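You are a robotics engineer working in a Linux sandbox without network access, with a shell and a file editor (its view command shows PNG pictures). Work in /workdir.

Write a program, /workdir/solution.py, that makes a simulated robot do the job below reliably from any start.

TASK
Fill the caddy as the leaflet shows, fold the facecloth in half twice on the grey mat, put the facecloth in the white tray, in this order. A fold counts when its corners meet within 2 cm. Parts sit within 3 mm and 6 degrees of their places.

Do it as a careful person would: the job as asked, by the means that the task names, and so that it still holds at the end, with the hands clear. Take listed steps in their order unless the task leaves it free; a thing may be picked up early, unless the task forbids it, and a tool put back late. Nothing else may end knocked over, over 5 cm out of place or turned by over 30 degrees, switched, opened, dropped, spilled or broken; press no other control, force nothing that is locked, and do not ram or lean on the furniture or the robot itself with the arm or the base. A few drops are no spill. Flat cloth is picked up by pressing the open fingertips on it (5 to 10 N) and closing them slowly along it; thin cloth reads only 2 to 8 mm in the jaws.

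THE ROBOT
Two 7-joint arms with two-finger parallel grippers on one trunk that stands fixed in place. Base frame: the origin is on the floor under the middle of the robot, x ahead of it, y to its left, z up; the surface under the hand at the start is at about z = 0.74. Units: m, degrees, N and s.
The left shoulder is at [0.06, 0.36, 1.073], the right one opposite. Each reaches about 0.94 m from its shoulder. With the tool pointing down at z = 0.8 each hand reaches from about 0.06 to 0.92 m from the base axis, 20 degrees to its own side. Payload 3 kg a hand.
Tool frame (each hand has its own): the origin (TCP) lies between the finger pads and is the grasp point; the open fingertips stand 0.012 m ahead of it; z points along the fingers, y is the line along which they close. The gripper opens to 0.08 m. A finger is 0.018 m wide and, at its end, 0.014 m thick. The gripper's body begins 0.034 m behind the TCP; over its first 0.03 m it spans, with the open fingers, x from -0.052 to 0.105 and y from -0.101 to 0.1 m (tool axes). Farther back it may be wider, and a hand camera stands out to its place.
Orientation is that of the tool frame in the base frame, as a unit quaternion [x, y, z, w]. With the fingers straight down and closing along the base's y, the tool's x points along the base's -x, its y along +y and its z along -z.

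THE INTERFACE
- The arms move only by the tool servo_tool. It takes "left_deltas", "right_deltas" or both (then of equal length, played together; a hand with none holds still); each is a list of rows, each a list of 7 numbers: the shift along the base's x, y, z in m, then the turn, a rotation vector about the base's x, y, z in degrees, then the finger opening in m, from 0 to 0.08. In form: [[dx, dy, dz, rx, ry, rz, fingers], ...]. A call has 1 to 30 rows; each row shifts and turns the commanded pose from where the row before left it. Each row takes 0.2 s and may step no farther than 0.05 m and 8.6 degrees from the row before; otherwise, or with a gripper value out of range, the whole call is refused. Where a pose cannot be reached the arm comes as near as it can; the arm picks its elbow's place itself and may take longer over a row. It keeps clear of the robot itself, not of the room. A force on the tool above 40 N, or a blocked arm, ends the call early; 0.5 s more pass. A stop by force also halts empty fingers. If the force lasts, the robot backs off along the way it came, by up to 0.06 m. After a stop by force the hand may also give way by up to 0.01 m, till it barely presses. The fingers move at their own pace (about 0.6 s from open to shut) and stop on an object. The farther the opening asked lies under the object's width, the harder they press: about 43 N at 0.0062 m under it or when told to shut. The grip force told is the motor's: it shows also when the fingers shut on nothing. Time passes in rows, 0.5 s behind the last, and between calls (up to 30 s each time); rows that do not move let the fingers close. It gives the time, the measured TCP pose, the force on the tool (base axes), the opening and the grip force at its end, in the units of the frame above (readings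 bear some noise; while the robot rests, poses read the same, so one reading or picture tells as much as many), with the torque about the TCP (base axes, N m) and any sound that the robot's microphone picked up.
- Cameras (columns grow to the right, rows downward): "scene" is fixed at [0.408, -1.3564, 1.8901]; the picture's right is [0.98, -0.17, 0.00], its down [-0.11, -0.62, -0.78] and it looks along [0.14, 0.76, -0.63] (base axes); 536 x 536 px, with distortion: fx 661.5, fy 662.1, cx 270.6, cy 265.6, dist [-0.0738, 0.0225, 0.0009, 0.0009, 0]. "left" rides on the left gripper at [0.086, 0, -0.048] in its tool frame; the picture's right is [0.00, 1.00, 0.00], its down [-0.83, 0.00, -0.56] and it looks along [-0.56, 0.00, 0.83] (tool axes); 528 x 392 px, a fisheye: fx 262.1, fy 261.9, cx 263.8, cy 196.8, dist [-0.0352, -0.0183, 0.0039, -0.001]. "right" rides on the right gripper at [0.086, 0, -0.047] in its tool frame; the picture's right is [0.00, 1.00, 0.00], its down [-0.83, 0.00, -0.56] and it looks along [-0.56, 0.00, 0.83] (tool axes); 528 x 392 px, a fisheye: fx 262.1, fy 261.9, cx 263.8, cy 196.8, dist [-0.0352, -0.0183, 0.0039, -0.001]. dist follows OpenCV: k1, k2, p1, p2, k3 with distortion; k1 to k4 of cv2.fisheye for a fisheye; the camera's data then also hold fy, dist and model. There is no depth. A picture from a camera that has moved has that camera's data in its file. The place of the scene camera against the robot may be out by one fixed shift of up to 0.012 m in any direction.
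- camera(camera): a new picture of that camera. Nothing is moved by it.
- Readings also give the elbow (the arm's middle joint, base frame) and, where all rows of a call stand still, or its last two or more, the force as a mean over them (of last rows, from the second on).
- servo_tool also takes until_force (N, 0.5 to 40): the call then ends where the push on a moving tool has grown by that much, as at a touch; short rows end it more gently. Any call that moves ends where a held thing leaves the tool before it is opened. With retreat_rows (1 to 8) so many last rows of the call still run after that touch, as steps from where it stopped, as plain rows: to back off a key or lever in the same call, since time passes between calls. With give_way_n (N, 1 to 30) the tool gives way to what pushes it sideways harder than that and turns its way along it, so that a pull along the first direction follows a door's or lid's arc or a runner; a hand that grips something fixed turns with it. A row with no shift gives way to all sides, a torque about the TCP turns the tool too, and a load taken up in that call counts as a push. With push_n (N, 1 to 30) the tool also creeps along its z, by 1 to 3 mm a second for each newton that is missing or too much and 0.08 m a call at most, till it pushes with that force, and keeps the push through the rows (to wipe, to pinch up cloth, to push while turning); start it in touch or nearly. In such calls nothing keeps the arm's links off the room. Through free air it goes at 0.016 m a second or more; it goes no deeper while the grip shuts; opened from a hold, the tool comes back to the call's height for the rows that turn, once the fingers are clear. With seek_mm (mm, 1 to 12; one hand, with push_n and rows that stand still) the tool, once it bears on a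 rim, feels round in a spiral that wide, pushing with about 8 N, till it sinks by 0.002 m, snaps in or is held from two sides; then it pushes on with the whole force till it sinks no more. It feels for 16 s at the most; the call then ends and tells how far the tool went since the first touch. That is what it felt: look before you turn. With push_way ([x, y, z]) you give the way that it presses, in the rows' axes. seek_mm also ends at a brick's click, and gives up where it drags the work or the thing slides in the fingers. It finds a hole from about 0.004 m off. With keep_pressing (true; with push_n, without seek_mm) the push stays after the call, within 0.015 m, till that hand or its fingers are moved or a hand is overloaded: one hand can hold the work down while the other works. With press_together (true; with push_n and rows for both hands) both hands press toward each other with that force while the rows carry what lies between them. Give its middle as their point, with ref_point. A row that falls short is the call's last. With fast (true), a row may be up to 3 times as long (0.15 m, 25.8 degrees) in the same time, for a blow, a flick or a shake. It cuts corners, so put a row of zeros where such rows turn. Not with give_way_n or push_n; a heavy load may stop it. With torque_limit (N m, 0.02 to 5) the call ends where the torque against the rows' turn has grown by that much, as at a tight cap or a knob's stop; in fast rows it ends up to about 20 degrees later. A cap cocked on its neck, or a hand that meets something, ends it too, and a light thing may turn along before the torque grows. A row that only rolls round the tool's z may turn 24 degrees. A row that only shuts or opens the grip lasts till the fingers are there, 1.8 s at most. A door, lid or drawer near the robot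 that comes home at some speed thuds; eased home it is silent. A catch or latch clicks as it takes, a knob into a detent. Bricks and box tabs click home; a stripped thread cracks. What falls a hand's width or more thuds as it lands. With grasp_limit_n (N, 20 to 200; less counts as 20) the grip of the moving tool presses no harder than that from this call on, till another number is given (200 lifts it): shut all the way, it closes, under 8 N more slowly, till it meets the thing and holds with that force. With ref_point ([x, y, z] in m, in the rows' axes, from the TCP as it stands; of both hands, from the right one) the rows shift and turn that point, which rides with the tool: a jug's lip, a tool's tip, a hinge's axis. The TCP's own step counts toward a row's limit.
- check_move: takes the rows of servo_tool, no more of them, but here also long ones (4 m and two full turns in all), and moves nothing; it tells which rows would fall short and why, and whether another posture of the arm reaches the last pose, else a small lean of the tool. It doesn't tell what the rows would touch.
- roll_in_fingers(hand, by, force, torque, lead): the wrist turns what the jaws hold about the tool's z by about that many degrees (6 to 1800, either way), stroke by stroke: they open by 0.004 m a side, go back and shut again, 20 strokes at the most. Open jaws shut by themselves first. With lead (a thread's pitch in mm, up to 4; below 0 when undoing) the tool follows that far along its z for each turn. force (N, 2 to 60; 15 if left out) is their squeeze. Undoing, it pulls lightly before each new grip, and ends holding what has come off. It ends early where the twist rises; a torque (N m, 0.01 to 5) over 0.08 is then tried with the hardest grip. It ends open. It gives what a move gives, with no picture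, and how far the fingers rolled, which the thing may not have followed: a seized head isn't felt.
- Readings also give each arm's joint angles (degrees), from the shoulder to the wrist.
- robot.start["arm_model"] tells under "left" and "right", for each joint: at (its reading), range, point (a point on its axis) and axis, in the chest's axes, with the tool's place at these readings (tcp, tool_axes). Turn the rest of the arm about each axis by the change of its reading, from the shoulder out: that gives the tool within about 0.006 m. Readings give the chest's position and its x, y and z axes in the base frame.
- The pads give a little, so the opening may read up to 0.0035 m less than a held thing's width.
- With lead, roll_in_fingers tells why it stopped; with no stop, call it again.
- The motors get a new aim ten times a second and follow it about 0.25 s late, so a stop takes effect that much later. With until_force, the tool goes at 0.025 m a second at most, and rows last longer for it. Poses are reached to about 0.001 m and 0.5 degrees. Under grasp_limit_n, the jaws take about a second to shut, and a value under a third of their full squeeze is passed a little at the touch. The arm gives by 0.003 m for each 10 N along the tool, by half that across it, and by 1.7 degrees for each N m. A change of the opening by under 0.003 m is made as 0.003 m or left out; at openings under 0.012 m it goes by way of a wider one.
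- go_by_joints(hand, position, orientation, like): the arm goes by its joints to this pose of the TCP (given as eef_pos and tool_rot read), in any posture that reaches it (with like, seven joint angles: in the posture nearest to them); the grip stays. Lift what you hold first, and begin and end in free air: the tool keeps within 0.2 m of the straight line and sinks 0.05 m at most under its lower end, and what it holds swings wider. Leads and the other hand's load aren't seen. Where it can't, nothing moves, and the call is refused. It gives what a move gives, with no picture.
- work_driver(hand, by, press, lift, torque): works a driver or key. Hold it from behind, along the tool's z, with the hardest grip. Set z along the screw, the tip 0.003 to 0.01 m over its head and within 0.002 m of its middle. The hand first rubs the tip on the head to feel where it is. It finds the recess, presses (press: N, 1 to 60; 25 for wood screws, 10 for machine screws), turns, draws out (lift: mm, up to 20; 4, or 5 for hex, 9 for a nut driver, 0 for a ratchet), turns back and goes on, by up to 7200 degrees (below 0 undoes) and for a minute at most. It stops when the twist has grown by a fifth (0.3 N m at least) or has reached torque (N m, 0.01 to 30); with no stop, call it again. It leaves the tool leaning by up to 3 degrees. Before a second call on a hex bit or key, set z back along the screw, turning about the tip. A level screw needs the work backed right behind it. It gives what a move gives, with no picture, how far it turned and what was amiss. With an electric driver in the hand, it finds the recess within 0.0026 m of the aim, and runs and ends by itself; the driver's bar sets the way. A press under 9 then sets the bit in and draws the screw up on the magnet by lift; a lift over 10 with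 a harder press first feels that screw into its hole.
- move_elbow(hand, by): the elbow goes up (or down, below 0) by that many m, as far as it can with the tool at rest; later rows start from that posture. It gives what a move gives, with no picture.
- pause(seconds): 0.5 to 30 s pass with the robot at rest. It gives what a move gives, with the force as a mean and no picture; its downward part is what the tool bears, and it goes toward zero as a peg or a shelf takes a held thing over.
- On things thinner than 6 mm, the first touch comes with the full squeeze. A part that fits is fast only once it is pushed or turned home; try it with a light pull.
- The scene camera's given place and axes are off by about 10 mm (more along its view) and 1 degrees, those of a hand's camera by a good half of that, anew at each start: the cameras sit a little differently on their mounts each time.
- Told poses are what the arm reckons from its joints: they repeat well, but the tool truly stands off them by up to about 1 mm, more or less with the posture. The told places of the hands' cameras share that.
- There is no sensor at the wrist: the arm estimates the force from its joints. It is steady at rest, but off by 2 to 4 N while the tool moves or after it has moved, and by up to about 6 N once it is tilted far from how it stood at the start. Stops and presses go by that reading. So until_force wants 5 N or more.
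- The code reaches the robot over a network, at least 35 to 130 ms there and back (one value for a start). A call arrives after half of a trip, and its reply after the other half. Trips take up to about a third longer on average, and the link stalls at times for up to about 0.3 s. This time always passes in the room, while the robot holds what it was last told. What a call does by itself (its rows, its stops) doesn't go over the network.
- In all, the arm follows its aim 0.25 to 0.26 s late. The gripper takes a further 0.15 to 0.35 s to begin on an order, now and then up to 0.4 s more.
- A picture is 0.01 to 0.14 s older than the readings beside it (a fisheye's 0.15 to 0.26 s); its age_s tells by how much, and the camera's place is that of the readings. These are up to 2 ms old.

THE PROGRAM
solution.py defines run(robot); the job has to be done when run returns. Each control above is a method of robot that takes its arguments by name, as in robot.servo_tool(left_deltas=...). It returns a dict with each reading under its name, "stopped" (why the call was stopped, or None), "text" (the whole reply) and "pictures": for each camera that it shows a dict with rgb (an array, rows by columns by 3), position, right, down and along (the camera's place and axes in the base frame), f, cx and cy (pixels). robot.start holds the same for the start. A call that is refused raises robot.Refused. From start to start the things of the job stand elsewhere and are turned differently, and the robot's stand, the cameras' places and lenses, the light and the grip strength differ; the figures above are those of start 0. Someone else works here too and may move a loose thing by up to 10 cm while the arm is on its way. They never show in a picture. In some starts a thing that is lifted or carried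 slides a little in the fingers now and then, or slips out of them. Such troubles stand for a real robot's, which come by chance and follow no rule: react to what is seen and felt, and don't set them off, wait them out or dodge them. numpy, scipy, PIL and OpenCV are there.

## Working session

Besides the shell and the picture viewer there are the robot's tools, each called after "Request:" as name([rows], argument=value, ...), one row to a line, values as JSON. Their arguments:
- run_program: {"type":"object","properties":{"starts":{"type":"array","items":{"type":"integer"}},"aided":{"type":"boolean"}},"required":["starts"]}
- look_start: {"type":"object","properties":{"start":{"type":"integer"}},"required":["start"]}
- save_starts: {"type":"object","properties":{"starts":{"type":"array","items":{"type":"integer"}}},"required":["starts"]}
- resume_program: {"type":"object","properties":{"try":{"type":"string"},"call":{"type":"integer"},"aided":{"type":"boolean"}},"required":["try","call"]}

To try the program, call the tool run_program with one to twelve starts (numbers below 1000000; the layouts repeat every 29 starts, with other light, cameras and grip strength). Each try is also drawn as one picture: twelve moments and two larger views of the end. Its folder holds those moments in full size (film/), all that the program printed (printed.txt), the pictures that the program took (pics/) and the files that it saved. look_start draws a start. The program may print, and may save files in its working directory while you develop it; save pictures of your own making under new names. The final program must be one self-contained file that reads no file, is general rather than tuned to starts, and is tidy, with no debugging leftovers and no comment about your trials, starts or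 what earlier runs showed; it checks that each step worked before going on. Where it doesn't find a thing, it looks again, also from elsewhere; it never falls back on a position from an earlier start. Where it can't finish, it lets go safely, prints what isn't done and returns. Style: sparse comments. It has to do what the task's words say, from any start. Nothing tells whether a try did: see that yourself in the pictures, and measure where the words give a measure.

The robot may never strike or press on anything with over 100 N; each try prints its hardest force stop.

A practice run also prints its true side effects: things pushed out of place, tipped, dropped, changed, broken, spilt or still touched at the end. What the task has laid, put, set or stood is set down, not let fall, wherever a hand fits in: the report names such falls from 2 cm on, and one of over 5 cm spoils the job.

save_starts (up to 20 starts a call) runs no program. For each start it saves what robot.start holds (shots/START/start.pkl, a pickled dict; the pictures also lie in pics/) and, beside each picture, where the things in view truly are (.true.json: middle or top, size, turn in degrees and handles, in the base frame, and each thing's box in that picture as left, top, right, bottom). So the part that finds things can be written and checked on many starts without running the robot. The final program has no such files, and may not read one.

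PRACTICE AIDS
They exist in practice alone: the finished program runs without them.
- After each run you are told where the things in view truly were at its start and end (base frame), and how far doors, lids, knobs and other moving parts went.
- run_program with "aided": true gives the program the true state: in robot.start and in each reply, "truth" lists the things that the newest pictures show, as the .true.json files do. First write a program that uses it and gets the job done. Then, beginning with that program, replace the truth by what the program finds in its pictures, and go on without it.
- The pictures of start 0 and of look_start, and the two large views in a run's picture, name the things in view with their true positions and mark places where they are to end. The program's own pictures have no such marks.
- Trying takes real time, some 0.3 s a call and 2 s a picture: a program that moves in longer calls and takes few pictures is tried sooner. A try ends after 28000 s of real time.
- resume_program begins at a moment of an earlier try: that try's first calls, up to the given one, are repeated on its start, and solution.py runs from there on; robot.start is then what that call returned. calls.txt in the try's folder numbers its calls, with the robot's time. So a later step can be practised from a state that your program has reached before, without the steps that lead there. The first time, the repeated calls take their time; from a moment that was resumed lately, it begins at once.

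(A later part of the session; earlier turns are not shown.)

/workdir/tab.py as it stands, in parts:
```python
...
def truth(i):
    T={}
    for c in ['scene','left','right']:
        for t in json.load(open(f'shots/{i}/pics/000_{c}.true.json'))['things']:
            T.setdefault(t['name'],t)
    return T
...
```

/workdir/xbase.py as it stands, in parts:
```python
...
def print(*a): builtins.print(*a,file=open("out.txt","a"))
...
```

```bash
cd /workdir; ls; cat xbase.py; cat xcloth.py; cat solution.py | tail -80
```

```text
ba.py
cam.py
corr0L.npy
mont.py
pics
runs
shots
show.py
showm.py
solution.py
start0
t.py
tab.py
v
xbase.py
xcloth.py
import numpy as np, cv2, pickle
import builtins
def print(*a): builtins.print(*a,file=open("out.txt","a"))
from scipy.spatial.transform import Rotation as Rot
DOWN=Rot.from_quat([0,1,0,0])
def ori(yaw=0,pitch=0,roll=0):
    return Rot.from_euler('z',yaw,degrees=True)*Rot.from_euler('y',-pitch,degrees=True)*Rot.from_euler('x',roll,degrees=True)*DOWN
class R:
    def __init__(s,robot):
        s.r=robot; s.st=robot.start; s.log=[]; s.T={}; s.upd(s.st)
        s.cmd={h:(np.array(s.st[h+'_eef_pos']),Rot.from_quat(s.st[h+'_tool_rot'])) for h in ('left','right')}
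        s.op={h:0.08 for h in ('left','right')}
    def upd(s,a):
        for t in a.get('truth') or []:
            if isinstance(t,dict): s.T[t['name']]=t
    def sync(s,h):
        s.cmd[h]=(np.array(s.st[h+'_eef_pos']),Rot.from_quat(s.st[h+'_tool_rot']))
    def go(s,h,p,q=None,op=None,step=0.04,rest=1,**k):
        p0,q0=s.cmd[h]
        if q is None: q=q0
        if op is None: op=s.op[h]
        s.op[h]=op
        d=np.array(p)-p0; rv=(q*q0.inv()).as_rotvec(degrees=True)
        n=int(max(1,np.ceil(np.linalg.norm(d)/step),np.ceil(np.linalg.norm(rv)/8)))
        s.st=s.r.servo_tool(**{h+'_deltas':[[*(d/n),*(rv/n),op]]*n+[[0]*6+[op]]*rest},**k)
        s.cmd[h]=(np.array(p,float),q)
        e=np.array(s.st[h+'_eef_pos'])-p; er=(Rot.from_quat(s.st[h+'_tool_rot'])*q.inv()).as_rotvec(degrees=True)
        print(h,np.round(p,4),'err',np.round(e*1000,1),np.round(er,2),'F',s.st[h+'_contact_force'],'op',s.st[h+'_opening'],(s.st['stopped'] or '')[:60])
        if s.st['stopped'] or (np.linalg.norm(e)>0.0015 and abs(s.st[h+'_contact_force'][2])<4.5): s.sync(h)
    def pic(s,c,tag=''):
        a=s.r.camera(camera=c); s.upd(a)
        s.log.append(dict(tag=tag,cam=c,pic=a['pictures'][c],st={k:v for k,v in s.st.items() if k not in('pictures','truth')},truth=a.get('truth')))
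        return a['pictures'][c]
    def save(s): pickle.dump(s.log,open('log.pkl','wb'))
    def aim(s,h,target,yaw,pitch,dist,off=0,roll=0):
        q=ori(yaw,pitch,roll); a=np.radians(34+off)
        d=q.apply([-np.sin(a),0,np.cos(a)])
        s.go(h,np.array(target)-d*dist-q.apply([0.086,0,-0.048]),q,rest=2)
def go2(r,P,Q=None,op=None,step=0.02,rest=0,**k):
    # P: dict hand -> list of waypoints
    rows={h:[] for h in P}; m=len(next(iter(P.values())))
    for i in range(m):
        D={}
        for h in P:
            p0,q0=r.cmd[h]; q=Q[h][i] if Q else q0
            D[h]=(np.array(P[h][i])-p0,(q*q0.inv()).as_rotvec(degrees=True)); r.cmd[h]=(np.array(P[h][i],float),q)
            if op is not None: r.op[h]=op
        n=int(max(1,*[np.ceil(max(np.linalg.norm(d)/step,np.linalg.norm(v)/8)) for d,v in D.values()]))
        for h,(d,v) in D.items(): rows[h]+=[[*(d/n),*(v/n),r.op[h]]]*n
    for h in P: rows[h]+=[[0]*6+[r.op[h]]]*rest
    N=len(rows[h])
    for i in range(0,N,30):
        r.st=r.r.servo_tool(**{h+'_deltas':rows[h][i:i+30] for h in P},**k)
        if r.st['stopped']:
            print('STOP',r.st['stopped']); [r.sync(h) for h in P]; break
    for h in P: print(h,np.round(r.cmd[h][0],3),'err',np.round((np.array(r.st[h+'_eef_pos'])-r.cmd[h][0])*1000,1),r.st[h+'_contact_force'],r.st[h+'_opening'])
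def pinch(r,h,p,q,w,f=7,n=8):
    r.go(h,[*p,0.785],q,op=w); r.go(h,[*p,0.766])
    r.go(h,[*p,0.74],step=0.005,until_force=5,rest=0); r.sync(h)
    r.st=r.r.servo_tool(**{h+'_deltas':[[0]*6+[w]]*3+[[0]*6+[o] for o in np.linspace(w,0,n+1)[1:]]+[[0]*7]*2},push_n=f); r.sync(h); r.op[h]=0
    print('pinch',r.st[h+'_eef_pos'],r.st[h+'_opening'],r.st[h+'_contact_force'],r.st['stopped'])
def corners(r):
    t=r.T['facecloth']; print('CLOTH',t['own_corners'],t['top_z'],t['lies_open']); return np.array(t['own_corners'])[:,:2]
def unit(v): return v/np.linalg.norm(v)

def quad(r):
    c=corners(r); ce=c.mean(0)
    far=c[c[:,0]>ce[0]]; far=far[np.argsort(-far[:,1])]; near=c[c[:,0]<ce[0]]; near=near[np.argsort(-near[:,1])]
    ex=unit(far.mean(0)-near.mean(0)); ey=np.array([-ex[1],ex[0]]); yaw=np.degrees(np.arctan2(ex[1],ex[0]))
    return dict(left=far[0],right=far[1]),dict(left=near[0],right=near[1]),ex,ey,yaw
def fold1(r,short=0.021):
    a,w=0.024,0.045
    S={'left':-1,'right':1}; G={}
    for h in S:
        far,near,ex,ey,yaw=quad(r); G[h]=far[h]-ex*a+S[h]*ey*a
        pinch(r,h,G[h],ori(yaw+45*S[h],5),w); r.pic(h,'pinched')
    far,near,ex,ey,yaw=quad(r)
    E={h:near[h]+ex*(a+short)+S[h]*ey*(a+0.002) for h in S}
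    z0=0.757
    def path(h,ts): return [[*(G[h]+(E[h]-G[h])*(1-np.cos(t))/2+S[h]*ey*0.008*np.sin(t)**.5),z0+0.10*np.sin(t)] for t in np.radians(ts)]
    def turn(h,ts): return [ori(yaw+S[h]*(45+np.clip(t-20,0,140)*(0.6 if h=='left' else 0.55)),5) for t in ts]
    ts=[5,15,30,45,60,75,90,105,120,135,150,162,172]
    go2(r,{h:path(h,ts) for h in G},{h:turn(h,ts) for h in G},rest=2)
    go2(r,{h:[r.cmd[h][0]] for h in G},op=0.035,rest=3)
    go2(r,{h:[r.cmd[h][0]+[0,0,0.06]] for h in G},rest=2)
    r.go('left',[0.5,0.35,0.95],ori(0)); r.go('right',[0.62,r.T['facecloth']['centre'][1],0.92],ori(0),op=0.08,rest=2); r.pic('right','top1'); c=corners(r)
    print('GAP1',np.round((c[[3,2]]-c[[0,1]])*1000).tolist())
def gaps(r,tag):
    c=corners(r); print(tag,np.round((c[1:]-c[0])*1000).tolist(),'max',round(1000*max(np.linalg.norm(a-b) for a in c for b in c)),r.T['facecloth']['lies_open'],r.T['facecloth']['top_z'])
def pinch2(r,h,p,q,w,f=7,n=8,shift=(0,0)):
    r.go(h,[*p,0.785],q,op=w); r.go(h,[*p,0.764])
    r.go(h,[*p,0.74],step=0.005,until_force=5,rest=0); r.sync(h); o0=r.st[h+'_opening']
    s=np.array(shift)/n; rows=[[0]*6+[w]]*3+[[0]*6+[o] for o in np.linspace(w,0,n+1)[1:]]+[[0]*7]*3
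    rows=[list(x) for x in rows]
    for i in range(n): rows[4+i][0:2]=s
    r.st=r.r.servo_tool(**{h+'_deltas':rows},push_n=f); r.sync(h); r.op[h]=0
    print('pinch',h,o0,r.st[h+'_eef_pos'],r.st[h+'_opening'],r.st[h+'_grip_force'],r.st[h+'_contact_force'],r.st['stopped'])
    # P: dict hand -> list of waypoints
    rows={h:[] for h in P}; m=len(next(iter(P.values())))
    for i in range(m):
        D={}
        for h in P:
            p0,q0=r.cmd[h]; q=Q[h][i] if Q else q0
            D[h]=(np.array(P[h][i])-p0,(q*q0.inv()).as_rotvec(degrees=True)); r.cmd[h]=(np.array(P[h][i],float),q)
            if op is not None: r.op[h]=op
        n=int(max(1,*[np.ceil(max(np.linalg.norm(d)/step,np.linalg.norm(v)/8)) for d,v in D.values()]))
        for h,(d,v) in D.items(): rows[h]+=[[*(d/n),*(v/n),r.op[h]]]*n
    for h in P: rows[h]+=[[0]*6+[r.op[h]]]*rest
    N=len(rows[h])
    for i in range(0,N,30):
        r.st=r.r.servo_tool(**{h+'_deltas':rows[h][i:i+30] for h in P},**k)
        if r.st['stopped']:
            print('STOP',r.st['stopped']); [r.sync(h) for h in P]; break
    for h in P: print(h,np.round(r.cmd[h][0],3),'err',np.round((np.array(r.st[h+'_eef_pos'])-r.cmd[h][0])*1000,1),r.st[h+'_contact_force'],r.st[h+'_opening'])
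def pinch(r,h,p,q,w,f=7,n=8):
    r.go(h,[*p,0.785],q,op=w); r.go(h,[*p,0.766])
    r.go(h,[*p,0.74],step=0.005,until_force=5,rest=0); r.sync(h)
    r.st=r.r.servo_tool(**{h+'_deltas':[[0]*6+[w]]*3+[[0]*6+[o] for o in np.linspace(w,0,n+1)[1:]]+[[0]*7]*2},push_n=f); r.sync(h); r.op[h]=0
    print('pinch',r.st[h+'_eef_pos'],r.st[h+'_opening'],r.st[h+'_contact_force'],r.st['stopped'])
def corners(r):
    t=r.T['facecloth']; print('CLOTH',t['own_corners'],t['top_z'],t['lies_open']); return np.array(t['own_corners'])[:,:2]
def unit(v): return v/np.linalg.norm(v)

def quad(r):
    c=corners(r); ce=c.mean(0)
    far=c[c[:,0]>ce[0]]; far=far[np.argsort(-far[:,1])]; near=c[c[:,0]<ce[0]]; near=near[np.argsort(-near[:,1])]
    ex=unit(far.mean(0)-near.mean(0)); ey=np.array([-ex[1],ex[0]]); yaw=np.degrees(np.arctan2(ex[1],ex[0]))
    return dict(left=far[0],right=far[1]),dict(left=near[0],right=near[1]),ex,ey,yaw
def fold1(r,short=0.021):
    a,w=0.024,0.045
    S={'left':-1,'right':1}; G={}
    for h in S:
        far,near,ex,ey,yaw=quad(r); G[h]=far[h]-ex*a+S[h]*ey*a
        pinch(r,h,G[h],ori(yaw+45*S[h],5),w); r.pic(h,'pinched')
    far,near,ex,ey,yaw=quad(r)
    E={h:near[h]+ex*(a+short)+S[h]*ey*(a+0.002) for h in S}
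    z0=0.757
    def path(h,ts): return [[*(G[h]+(E[h]-G[h])*(1-np.cos(t))/2+S[h]*ey*0.008*np.sin(t)**.5),z0+0.10*np.sin(t)] for t in np.radians(ts)]
    def turn(h,ts): return [ori(yaw+S[h]*(45+np.clip(t-20,0,140)*(0.6 if h=='left' else 0.55)),5) for t in ts]
    ts=[5,15,30,45,60,75,90,105,120,135,150,162,172]
    go2(r,{h:path(h,ts) for h in G},{h:turn(h,ts) for h in G},rest=2)
    go2(r,{h:[r.cmd[h][0]] for h in G},op=0.035,rest=3)
    go2(r,{h:[r.cmd[h][0]+[0,0,0.06]] for h in G},rest=2)
    r.go('left',[0.5,0.35,0.95],ori(0)); r.go('right',[0.62,r.T['facecloth']['centre'][1],0.92],ori(0),op=0.08,rest=2); r.pic('right','top1'); c=corners(r)
    print('GAP1',np.round((c[[3,2]]-c[[0,1]])*1000).tolist())
def gaps(r,tag):
    c=corners(r); print(tag,np.round((c[1:]-c[0])*1000).tolist(),'max',round(1000*max(np.linalg.norm(a-b) for a in c for b in c)),r.T['facecloth']['lies_open'],r.T['facecloth']['top_z'])
def pinch2(r,h,p,q,w,f=7,n=8,shift=(0,0)):
    r.go(h,[*p,0.785],q,op=w); r.go(h,[*p,0.764])
    r.go(h,[*p,0.74],step=0.005,until_force=5,rest=0); r.sync(h); o0=r.st[h+'_opening']
    s=np.array(shift)/n; rows=[[0]*6+[w]]*3+[[0]*6+[o] for o in np.linspace(w,0,n+1)[1:]]+[[0]*7]*3
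    rows=[list(x) for x in rows]
    for i in range(n): rows[4+i][0:2]=s
    r.st=r.r.servo_tool(**{h+'_deltas':rows},push_n=f); r.sync(h); r.op[h]=0
    print('pinch',h,o0,r.st[h+'_eef_pos'],r.st[h+'_opening'],r.st[h+'_grip_force'],r.st[h+'_contact_force'],r.st['stopped'])
def run(robot):
    r=R(robot); S={'left':-1,'right':1}
    k=int(round(r.T['manicure caddy']['centre'][1]*1000))
    V=[(.045,.012,1,7),(.06,.012,1,7),(.06,.012,.5,9),(.045,.012,0,7),(.05,.022,1,9),(.06,.012,0,7)]
    if k==332: V=V[2:]+V[:2]
    if k>400: V=V[::-1]
    for w,ins,sh,f in V:
        print('VAR',w,ins,sh,f)
        for h in S:
            far,near,ex,ey,yaw=quad(r); d=unit(-ex+S[h]*ey)
            pinch2(r,h,far[h]+d*(ins+w/2),ori(yaw+45*S[h],8),w,f,shift=d*sh*w/2); r.pic(h,f'pinched {w} {sh}')
        go2(r,{h:[r.cmd[h][0]+[*(S[h]*ey*0.008-ex*0.012),0.03]] for h in S},step=0.01,rest=2)
        F=[]
        for i in range(14):
            if min(r.st[h+'_opening'] for h in S)<0.001: break
            go2(r,{h:[r.cmd[h][0]-[*(S[h]*ey*0.003),0]] for h in S},rest=2)
            F.append(round((r.st['right_contact_force'][1]-r.st['left_contact_force'][1])/2,1))
            if F[-1]>14: break
        print('PULL',F,[r.st[h+'_opening'] for h in S])
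        go2(r,{h:[np.r_[r.cmd[h][0][:2],0.766]] for h in S},rest=1)
        go2(r,{h:[r.cmd[h][0]] for h in S},op=0.045,rest=3)
        go2(r,{h:[np.r_[r.cmd[h][0][:2],0.83]] for h in S},rest=2); r.pic('right','after'); r.save()
```

```bash
cd /workdir; cat cam.py; cat ba.py; cat tab.py; cat mont.py; cat showm.py; ls runs; ls runs/012*
```

```text
import numpy as np, cv2, pickle
from scipy.spatial.transform import Rotation as Rot
class V:
    def __init__(s,pic,corr=None):
        s.pic=pic; s.rgb=pic['rgb']
        R=np.array([pic['right'],pic['down'],pic['along']]).T
        u,_,vt=np.linalg.svd(R); s.R0=u@vt; s.p0=np.array(pic['position'],float)
        s.set(np.zeros(6) if corr is None else corr)
    def set(s,c):
        s.R=s.R0@Rot.from_rotvec(c[3:]).as_matrix(); s.p=s.p0+s.R0@c[:3]
    def proj(s,P):
        q=(np.asarray(P,float)-s.p)@s.R; k=s.pic['dist']
        r=np.hypot(q[...,0],q[...,1])+1e-12; t=np.arctan2(r,q[...,2]); t2=t*t
        d=t*(1+t2*(k[0]+t2*(k[1]+t2*(k[2]+t2*k[3]))))/r
        return np.stack([s.pic['f']*d*q[...,0]+s.pic['cx'],s.pic['fy']*d*q[...,1]+s.pic['cy']],-1)
    def warp(s,P):
        uv=s.proj(P).astype(np.float32)
        return cv2.remap(s.rgb,uv[...,0],uv[...,1],cv2.INTER_CUBIC)
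def plane(o,a,b,ra,rb,res):
    A,B=np.meshgrid(np.arange(ra[0],ra[1],res),np.arange(rb[0],rb[1],res))
    return np.array(o)+A[...,None]*np.array(a)+B[...,None]*np.array(b)
def grid(im,ra,rb,res,step=0.01):
    im=np.ascontiguousarray(im[...,::-1]); o=im.copy()
    for k in range(int(np.ceil(ra[0]/step)),int(ra[1]/step)+1):
        x=int(round((k*step-ra[0])/res)); cv2.line(o,(x,0),(x,im.shape[0]),(0,255,255) if k%5==0 else (255,255,0),1)
    for k in range(int(np.ceil(rb[0]/step)),int(rb[1]/step)+1):
        x=int(round((k*step-rb[0])/res)); cv2.line(o,(0,x),(im.shape[1],x),(0,255,255) if k%5==0 else (255,255,0),1)
    im=cv2.addWeighted(im,0.75,o,0.25,0)
    for k in range(int(np.ceil(ra[0]/step)),int(ra[1]/step)+1):
        if k%2==0: cv2.putText(im,'%d'%round(k*step*1000),(int((k*step-ra[0])/res)-8,10),0,0.33,(0,0,255),1)
    for k in range(int(np.ceil(rb[0]/step)),int(rb[1]/step)+1):
        if k%2==0: cv2.putText(im,'%d'%round(k*step*1000),(0,int((k*step-rb[0])/res)+3),0,0.33,(0,0,255),1)
    return im
from cam import *; from mont import *
from scipy.optimize import least_squares
import sys
L=pickle.load(open('runs/004_start0/log.pkl','rb'))
C=[V(l['pic']) for l in L if l['tag']=='caddy']
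# u,v,w,h
G0=np.array([[-87,33,31,0],[-22,33,51,0],[41,33,26,26],[88,33,37,0],[-76,-33,46,0],[-10,-33,26,0],[63,-33,72,25],[0,0,235,135]])/1000
def curves(G):
    P=[];N=[];I=[]
    for k,(u,v,w,h) in enumerate(G):
        if G0[k,3]==0:
            a=np.linspace(0,2*np.pi,48,endpoint=False); n=np.c_[np.cos(a),np.sin(a)]
            P.append([u,v]+n*w/2);N.append(n);I+= [k]*48
        else:
            for n,e,l in (((1,0),w,h),((-1,0),w,h),((0,1),h,w),((0,-1),h,w)):
                n=np.array(n,float);t=np.array([-n[1],n[0]]);m=int(G0[k,3 if n[0] else 2]/0.003)
                s=np.linspace(-.42,.42,m)[:,None]
                P.append([u,v]+n*e/2+t*s*l);N.append(np.tile(n,(m,1)));I+=[k]*m
    return np.vstack(P),np.vstack(N),np.array(I)
def world(P,x):
    c,s=np.cos(x[2]),np.sin(x[2])
    return np.c_[x[0]+c*P[:,0]-s*P[:,1],x[1]+s*P[:,0]+c*P[:,1],np.full(len(P),x[3])]
def unpack(x):
    G=G0.copy(); G+=x[10:42].reshape(8,4); return x[:6],x[6:10],G,x[42:].reshape(-1,3)
x=np.r_[np.zeros(6),.792,.342,np.radians(83),.764,np.zeros(32),np.zeros(3*len(C))]
for it,rng in enumerate([10,8,5,3,2.5,2,2]):
    c,ps,G,off=unpack(x); P,N,I=curves(G); M=[]
    for v,o in zip(C,off):
        v.set(c); u=v.proj(world(P,ps)+o); un=v.proj(world(P+N*1e-4,ps)+o)-u; t=v.proj(world(P+N[:,::-1]*[-1e-4,1e-4],ps)+o)-u
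        t/=np.linalg.norm(t,axis=1)[:,None]; n=t[:,::-1]*[-1,1]; n*=np.sign((n*un).sum(1))[:,None]
        s=np.arange(-rng-1,rng+1.01,.25)
        im=v.rgb.astype(np.float32)
        pr=0
        for dt in (-1.5,-.5,.5,1.5):
            q=(u[:,None]+n[:,None]*s[None,:,None]+t[:,None]*dt).astype(np.float32)
            pr=pr+cv2.remap(im,q[...,0],q[...,1],cv2.INTER_CUBIC)/4
        f=np.where((I==7)[:,None],(pr[...,2]-0.8*pr[...,1])*1.0,pr.mean(-1))
        g=f[:,8:]-f[:,:-8]; s2=s[4:-4]
        k=g.argmax(1).clip(1,g.shape[1]-2); i=np.arange(len(k))
        a,b,cc=g[i,k-1],g[i,k],g[i,k+1]
        d=s2[k]+.25*np.clip(.5*(a-cc)/(a-2*b+cc-1e-6),-1,1)
        ok=(b>6)&(abs(d)<rng-.3)&(u[:,1]>3)&(u[:,1]<330)&(np.hypot(*(u-[264,197]).T)<255)
        out=((v.p-world(P,ps))[:,:2]*(world(P+N,ps)-world(P,ps))[:,:2]).sum(1)
        ok&=(I<7)|(out<0)
        M.append((ok,u+n*d[:,None],n))
    def res(x,split=False):
        c,ps,G,off=unpack(x); P,N,I=curves(G); W=world(P,ps); r=[]
        for v,o,(ok,q,n) in zip(C,off,M):
            v.set(c); r.append(((v.proj(W+o)-q)*n).sum(1)[ok])
        if split: return r
        w=np.full((8,4),100. if it>1 else 1e5); w[7,:2]=1e5
        return np.r_[np.concatenate(r),(x[10:42].reshape(8,4)*w).ravel(),x[42:]*(4000 if it>2 else 1e5)]
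    x=least_squares(res,x,loss='soft_l1',f_scale=.5 if it>2 else 1.5,x_scale=1e-3).x
    print(it,[ (len(r),round(float(np.median(abs(r))),2)) for r in res(x,True)])
c,ps,G,off=unpack(x)
np.set_printoptions(precision=2,suppress=True)
print(c[:3]*1000,np.degrees(c[3:]),ps*1000,np.degrees(ps[2]));print(G*1000);print(off*1000)
np.save('corr0L.npy',c)
import json,glob,pickle,numpy as np
def truth(i):
    T={}
    for c in ['scene','left','right']:
        for t in json.load(open(f'shots/{i}/pics/000_{c}.true.json'))['things']:
            T.setdefault(t['name'],t)
    return T
if __name__=='__main__':
  for i in range(31):
    T=truth(i)
    d=pickle.load(open(f'shots/{i}/start.pkl','rb'))
    print(i,'L',d['left_eef_pos'],'R',d['right_eef_pos'])
    s=''
    for n,t in T.items():
        p=t.get('centre',t.get('top'))
        s+=f" {n.split()[-1][:5]}({p[0]:.2f},{p[1]:.2f},{t.get('yaw',0):.0f})"
    print(s)
  import collections
  S=collections.defaultdict(set)
  for i in range(31):
    for n,t in truth(i).items():
        S[n].add(str((t.get('size'),t.get('foot_top_z'))))
  for n in S: print(n,S[n])
import cv2, numpy as np, sys
def mont(files, cols, out, scale=1.0, labels=None):
    ims=[cv2.imread(f) if isinstance(f,str) else f for f in files]
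    ims=[cv2.resize(i,None,fx=scale,fy=scale,interpolation=cv2.INTER_CUBIC if scale>1 else cv2.INTER_AREA) for i in ims]
    h=max(i.shape[0] for i in ims); w=max(i.shape[1] for i in ims)
    rows=(len(ims)+cols-1)//cols
    M=np.zeros((rows*h,cols*w,3),np.uint8)
    for k,i in enumerate(ims):
        i=i.copy()
        if labels: cv2.putText(i,str(labels[k]),(4,18),0,0.6,(0,255,255),2)
        M[k//cols*h:k//cols*h+i.shape[0],k%cols*w:k%cols*w+i.shape[1]]=i
    cv2.imwrite(out,M)
if __name__=='__main__':
    mont(sys.argv[4:],int(sys.argv[2]),sys.argv[1],float(sys.argv[3]),[f.split('/')[-1][:-4] for f in sys.argv[4:]])
import sys,pickle,cv2,glob; from mont import mont
ims=[];lab=[]
for d in sorted(glob.glob(f'runs/{int(sys.argv[1]):03d}*')):
    try: L=pickle.load(open(d+'/log.pkl','rb'))
    except Exception: continue
    for l in L:
        if any(t in l['tag'] for t in sys.argv[4:]):
            ims.append(cv2.rotate(l['pic']['rgb'][...,::-1].copy(),cv2.ROTATE_180) if l['cam']!='scene' else l['pic']['rgb'][72:464,4:532,::-1].copy()); lab.append(d.split('start')[-1]+' '+l['tag'])
mont(ims,int(sys.argv[2]),'v/a.png',float(sys.argv[3]),lab)
003_start0
004_start0
005_start1
006_start22
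007_start22
008_start15
009_start22
010_start22
010_start25
011_start0
011_start2
011_start21
011_start22
011_start25
012_start2
012_start22
012_start25
runs/012_start2:
calls.txt
film
film.png
log.pkl
out.txt
pics
printed.txt
solution.py

runs/012_start22:
calls.txt
film
film.png
log.pkl
out.txt
pics
printed.txt
solution.py

runs/012_start25:
calls.txt
film
film.png
log.pkl
out.txt
pics
printed.txt
solution.py
```

View /workdir/start0/pics/000_scene.png

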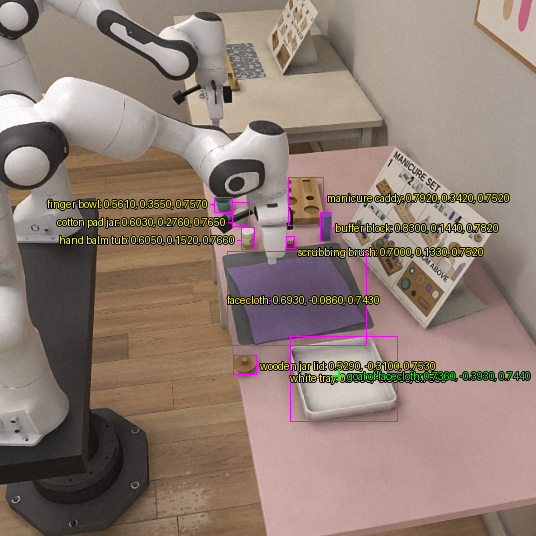

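```bash
cd /workdir; python3 - <<'E'
from tab import *
import numpy as np
T=truth(0)
for n,t in T.items(): print(n,{k:v for k,v in t.items() if k not in('box','name')})
print()
for i in range(29):
    T=truth(i); c=T['facecloth']; m=[t for n,t in T.items() if 'mat' in n][0]; tr=[t for n,t in T.items() if 'tray' in n][0]; cd=T['manicure caddy']
    print(i,'cloth',np.round(c['centre'][:2],3),'mat',np.round((m.get('centre') or m.get('top'))[:2],3),'tray',np.round((tr.get('centre') or tr.get('top'))[:2],3),round(tr.get('yaw',0)),'caddy',np.round(cd['centre'][:2],3),round(cd['yaw']), np.round(np.array(c['own_corners'])[:,:2],2).tolist())
E
```

```text
manicure caddy {'centre': [0.792, 0.342, 0.752], 'size': [0.235, 0.135, 0.024], 'yaw': 83.0, 'tilt': 0, 'foot_top_z': [0.74, 0.764]}
hand mist bottle {'centre': [0.736, 0.498, 0.783], 'size': [0.03, 0.03, 0.086], 'yaw': 88.0, 'tilt': 0, 'foot_top_z': [0.74, 0.826]}
cotton pad jar {'centre': [0.603, 0.276, 0.765], 'size': [0.05, 0.05, 0.05], 'yaw': -163.0, 'tilt': 0, 'foot_top_z': [0.74, 0.79]}
buffer block {'centre': [0.83, 0.144, 0.782], 'size': [0.025, 0.025, 0.085], 'yaw': -1.0, 'tilt': 0, 'foot_top_z': [0.74, 0.825]}
hand balm tub {'centre': [0.605, 0.152, 0.766], 'size': [0.037, 0.037, 0.052], 'yaw': -49.0, 'tilt': 0, 'foot_top_z': [0.74, 0.792]}
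finger bowl {'centre': [0.561, 0.355, 0.757], 'size': [0.056, 0.055, 0.035], 'yaw': -81.0, 'tilt': 0, 'foot_top_z': [0.74, 0.775]}
cuticle oil dropper {'centre': [0.676, 0.507, 0.775], 'size': [0.025, 0.025, 0.071], 'yaw': 61.0, 'tilt': 0, 'foot_top_z': [0.74, 0.811]}
scrubbing brush {'centre': [0.7, 0.133, 0.752], 'size': [0.07, 0.024, 0.024], 'yaw': 173.0, 'tilt': 0, 'foot_top_z': [0.74, 0.764]}
wooden jar lid {'centre': [0.529, -0.31, 0.753], 'size': [0.052, 0.052, 0.027], 'yaw': 125.0, 'tilt': 0, 'foot_top_z': [0.74, 0.767]}
facecloth {'centre': [0.693, -0.086, 0.743], 'corners': [[0.813, 0.078, 0.744], [0.53, 0.054, 0.743], [0.563, -0.246, 0.743], [0.845, -0.221, 0.743]], 'top_z': 0.745, 'own_corners': [[0.53, 0.054, 0.743], [0.563, -0.246, 0.743], [0.845, -0.221, 0.743], [0.813, 0.078, 0.744]], 'lies_open': 1.0}
grey mat {'top': [0.695, -0.06, 0.74], 'size': [0.36, 0.34], 'yaw': -90.0}
tray {'top': [0.736, -0.393, 0.744], 'size': [0.194, 0.194], 'yaw': -90.0}
white tray {'centre': [0.736, -0.393, 0.755], 'size': [0.2, 0.2, 0.03], 'yaw': -90.0, 'tilt': 0, 'foot_top_z': [0.74, 0.77]}

0 cloth [ 0.693 -0.086] mat [ 0.695 -0.06 ] tray [ 0.736 -0.393] -90 caddy [0.792 0.342] 83 [[0.53, 0.05], [0.56, -0.25], [0.84, -0.22], [0.81, 0.08]]
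1 cloth [ 0.721 -0.085] mat [ 0.695 -0.06 ] tray [ 0.704 -0.372] -90 caddy [0.786 0.289] -92 [[0.6, 0.09], [0.55, -0.2], [0.83, -0.26], [0.88, 0.04]]
2 cloth [ 0.698 -0.026] mat [ 0.695 -0.01 ] tray [ 0.72  -0.344] -88 caddy [0.775 0.412] 62 [[0.56, 0.14], [0.54, -0.16], [0.83, -0.18], [0.84, 0.12]]
3 cloth [ 0.739 -0.105] mat [ 0.695 -0.11 ] tray [ 0.822 -0.437] -79 caddy [0.776 0.211] -96 [[0.59, 0.05], [0.59, -0.25], [0.88, -0.25], [0.87, 0.05]]
4 cloth [ 0.73  -0.085] mat [ 0.745 -0.06 ] tray [ 0.892 -0.377] -60 caddy [0.838 0.264] -82 [[0.57, 0.06], [0.59, -0.24], [0.88, -0.22], [0.86, 0.08]]
5 cloth [0.741 0.045] mat [0.695 0.04 ] tray [ 0.77 -0.32] -68 caddy [0.818 0.366] -85 [[0.6, 0.2], [0.59, -0.1], [0.87, -0.11], [0.88, 0.19]]
6 cloth [ 0.72 -0.08] mat [ 0.695 -0.06 ] tray [ 0.763 -0.36 ] -92 caddy [0.817 0.246] 96 [[0.59, 0.09], [0.56, -0.21], [0.84, -0.25], [0.87, 0.05]]
7 cloth [ 0.719 -0.202] mat [ 0.695 -0.16 ] tray [ 0.84  -0.488] -106 caddy [0.803 0.163] 81 [[0.57, -0.05], [0.57, -0.35], [0.86, -0.35], [0.86, -0.05]]
8 cloth [0.721 0.045] mat [0.745 0.04 ] tray [ 0.823 -0.294] -107 caddy [0.851 0.355] -78 [[0.56, 0.19], [0.58, -0.11], [0.87, -0.1], [0.85, 0.2]]
9 cloth [ 0.734 -0.079] mat [ 0.695 -0.06 ] tray [ 0.739 -0.363] -74 caddy [0.823 0.326] 90 [[0.6, 0.09], [0.58, -0.21], [0.86, -0.24], [0.88, 0.06]]
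10 cloth [ 0.73  -0.087] mat [ 0.695 -0.06 ] tray [ 0.761 -0.406] -97 caddy [0.785 0.229] -85 [[0.6, 0.08], [0.57, -0.22], [0.85, -0.25], [0.88, 0.05]]
11 cloth [0.722 0.044] mat [0.695 0.04 ] tray [ 0.811 -0.295] -124 caddy [0.785 0.373] -84 [[0.59, 0.21], [0.57, -0.09], [0.85, -0.12], [0.87, 0.18]]
12 cloth [ 0.708 -0.087] mat [ 0.695 -0.06 ] tray [ 0.782 -0.425] -84 caddy [0.796 0.247] -95 [[0.55, 0.06], [0.58, -0.24], [0.86, -0.22], [0.83, 0.08]]
13 cloth [ 0.715 -0.109] mat [ 0.695 -0.06 ] tray [ 0.712 -0.355] -100 caddy [0.823 0.269] -90 [[0.56, 0.04], [0.58, -0.26], [0.86, -0.25], [0.84, 0.05]]
14 cloth [ 0.706 -0.186] mat [ 0.695 -0.16 ] tray [ 0.832 -0.497] -96 caddy [0.82  0.175] -93 [[0.54, -0.06], [0.58, -0.35], [0.86, -0.31], [0.82, -0.02]]
15 cloth [ 0.72  -0.062] mat [ 0.695 -0.06 ] tray [ 0.795 -0.416] -103 caddy [0.793 0.304] -96 [[0.56, 0.08], [0.58, -0.22], [0.87, -0.2], [0.85, 0.1]]
16 cloth [ 0.707 -0.082] mat [ 0.695 -0.06 ] tray [ 0.788 -0.383] -72 caddy [0.752 0.221] 92 [[0.54, 0.06], [0.58, -0.24], [0.86, -0.22], [0.83, 0.08]]
17 cloth [ 0.773 -0.036] mat [ 0.745 -0.01 ] tray [ 0.857 -0.311] -95 caddy [0.835 0.34 ] -87 [[0.63, 0.12], [0.63, -0.18], [0.91, -0.19], [0.91, 0.11]]
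18 cloth [ 0.729 -0.173] mat [ 0.695 -0.16 ] tray [ 0.729 -0.461] -97 caddy [0.788 0.153] -87 [[0.57, -0.02], [0.59, -0.32], [0.87, -0.32], [0.86, -0.02]]
19 cloth [ 0.713 -0.152] mat [ 0.695 -0.16 ] tray [ 0.792 -0.474] -102 caddy [0.801 0.151] -94 [[0.59, 0.02], [0.55, -0.27], [0.83, -0.32], [0.87, -0.02]]
20 cloth [0.769 0.021] mat [0.745 0.04 ] tray [ 0.787 -0.31 ] -93 caddy [0.846 0.371] 89 [[0.63, 0.18], [0.62, -0.12], [0.9, -0.14], [0.91, 0.16]]
21 cloth [0.706 0.012] mat [ 0.695 -0.01 ] tray [ 0.741 -0.296] -89 caddy [0.806 0.32 ] -99 [[0.56, 0.17], [0.56, -0.14], [0.84, -0.14], [0.84, 0.16]]
22 cloth [ 0.671 -0.061] mat [ 0.695 -0.06 ] tray [ 0.832 -0.376] -127 caddy [0.803 0.282] -98 [[0.52, 0.09], [0.53, -0.21], [0.82, -0.2], [0.8, 0.1]]
23 cloth [0.733 0.01 ] mat [0.695 0.04 ] tray [ 0.809 -0.289] -118 caddy [0.792 0.383] -93 [[0.57, 0.15], [0.6, -0.15], [0.88, -0.13], [0.86, 0.17]]
24 cloth [ 0.716 -0.131] mat [ 0.695 -0.11 ] tray [ 0.709 -0.396] -90 caddy [0.789 0.262] -85 [[0.56, 0.01], [0.58, -0.29], [0.86, -0.27], [0.84, 0.03]]
25 cloth [ 0.675 -0.118] mat [ 0.695 -0.11 ] tray [ 0.731 -0.43 ] -77 caddy [0.776 0.332] -97 [[0.52, 0.03], [0.54, -0.27], [0.82, -0.26], [0.8, 0.04]]
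26 cloth [ 0.725 -0.005] mat [ 0.695 -0.01 ] tray [ 0.817 -0.364] -71 caddy [0.786 0.294] -79 [[0.56, 0.13], [0.6, -0.17], [0.88, -0.13], [0.84, 0.16]]
27 cloth [0.696 0.039] mat [0.695 0.04 ] tray [ 0.816 -0.249] -89 caddy [0.8   0.335] 77 [[0.54, 0.19], [0.56, -0.11], [0.84, -0.11], [0.83, 0.2]]
28 cloth [ 0.714 -0.057] mat [ 0.695 -0.06 ] tray [ 0.788 -0.41 ] -65 caddy [0.809 0.347] -97 [[0.56, 0.1], [0.57, -0.2], [0.85, -0.21], [0.85, 0.1]]
```

```bash
cd /workdir; python3 - <<'E'
import pickle,glob
for d in sorted(glob.glob('runs/0[01]*')):
    try: L=pickle.load(open(d+'/log.pkl','rb'))
    except Exception: continue
    if int(d[5:8])>=9: print(d,[l['tag'] for l in L])
E
python3 showm.py 11 3 1.0 top1 top2 fold2
```

```text
runs/009_start22 ['pinched', 'pinched', 'up', 'up', 'mid', 'mid', 'down', 'down', 'open', 'open', 'top']
runs/010_start22 ['pinched', 'pinched', 'up', 'up', 'mid', 'mid', 'down', 'down', 'open', 'open', 'top']
runs/010_start25 ['pinched', 'pinched', 'up', 'up', 'mid', 'mid', 'down', 'down', 'open', 'open', 'top']
runs/011_start0 ['pinched', 'pinched', 'top1', 'pinched2', 'f2', 'f2', 'f2', 'top2']
runs/011_start2 ['pinched', 'pinched', 'top1', 'pinched2', 'f2', 'f2', 'f2', 'top2']
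runs/011_start21 ['pinched', 'pinched', 'top1', 'pinched2', 'f2', 'f2', 'f2', 'top2']
runs/011_start22 ['pinched', 'pinched', 'top1', 'pinched2', 'f2', 'f2', 'f2', 'top2']
runs/011_start25 ['pinched', 'pinched', 'top1', 'pinched2', 'f2', 'f2', 'f2', 'top2']
runs/012_start2 ['pinched 0.06 0', 'pinched 0.06 0', 'after', 'pinched 0.05 1', 'pinched 0.05 1', 'after', 'pinched 0.045 0', 'pinched 0.045 0', 'after', 'pinched 0.06 0.5', 'pinched 0.06 0.5', 'after', 'pinched 0.06 1', 'pinched 0.06 1', 'after', 'pinched 0.045 1', 'pinched 0.045 1', 'after']
runs/012_start22 ['pinched 0.045 1', 'pinched 0.045 1', 'after', 'pinched 0.06 1', 'pinched 0.06 1', 'after', 'pinched 0.06 0.5', 'pinched 0.06 0.5', 'after', 'pinched 0.045 0', 'pinched 0.045 0', 'after', 'pinched 0.05 1', 'pinched 0.05 1', 'after', 'pinched 0.06 0', 'pinched 0.06 0', 'after']
runs/012_start25 ['pinched 0.06 0.5', 'pinched 0.06 0.5', 'after', 'pinched 0.045 0', 'pinched 0.045 0', 'after', 'pinched 0.05 1', 'pinched 0.05 1', 'after', 'pinched 0.06 0', 'pinched 0.06 0', 'after', 'pinched 0.045 1', 'pinched 0.045 1', 'after', 'pinched 0.06 1', 'pinched 0.06 1', 'after']
```

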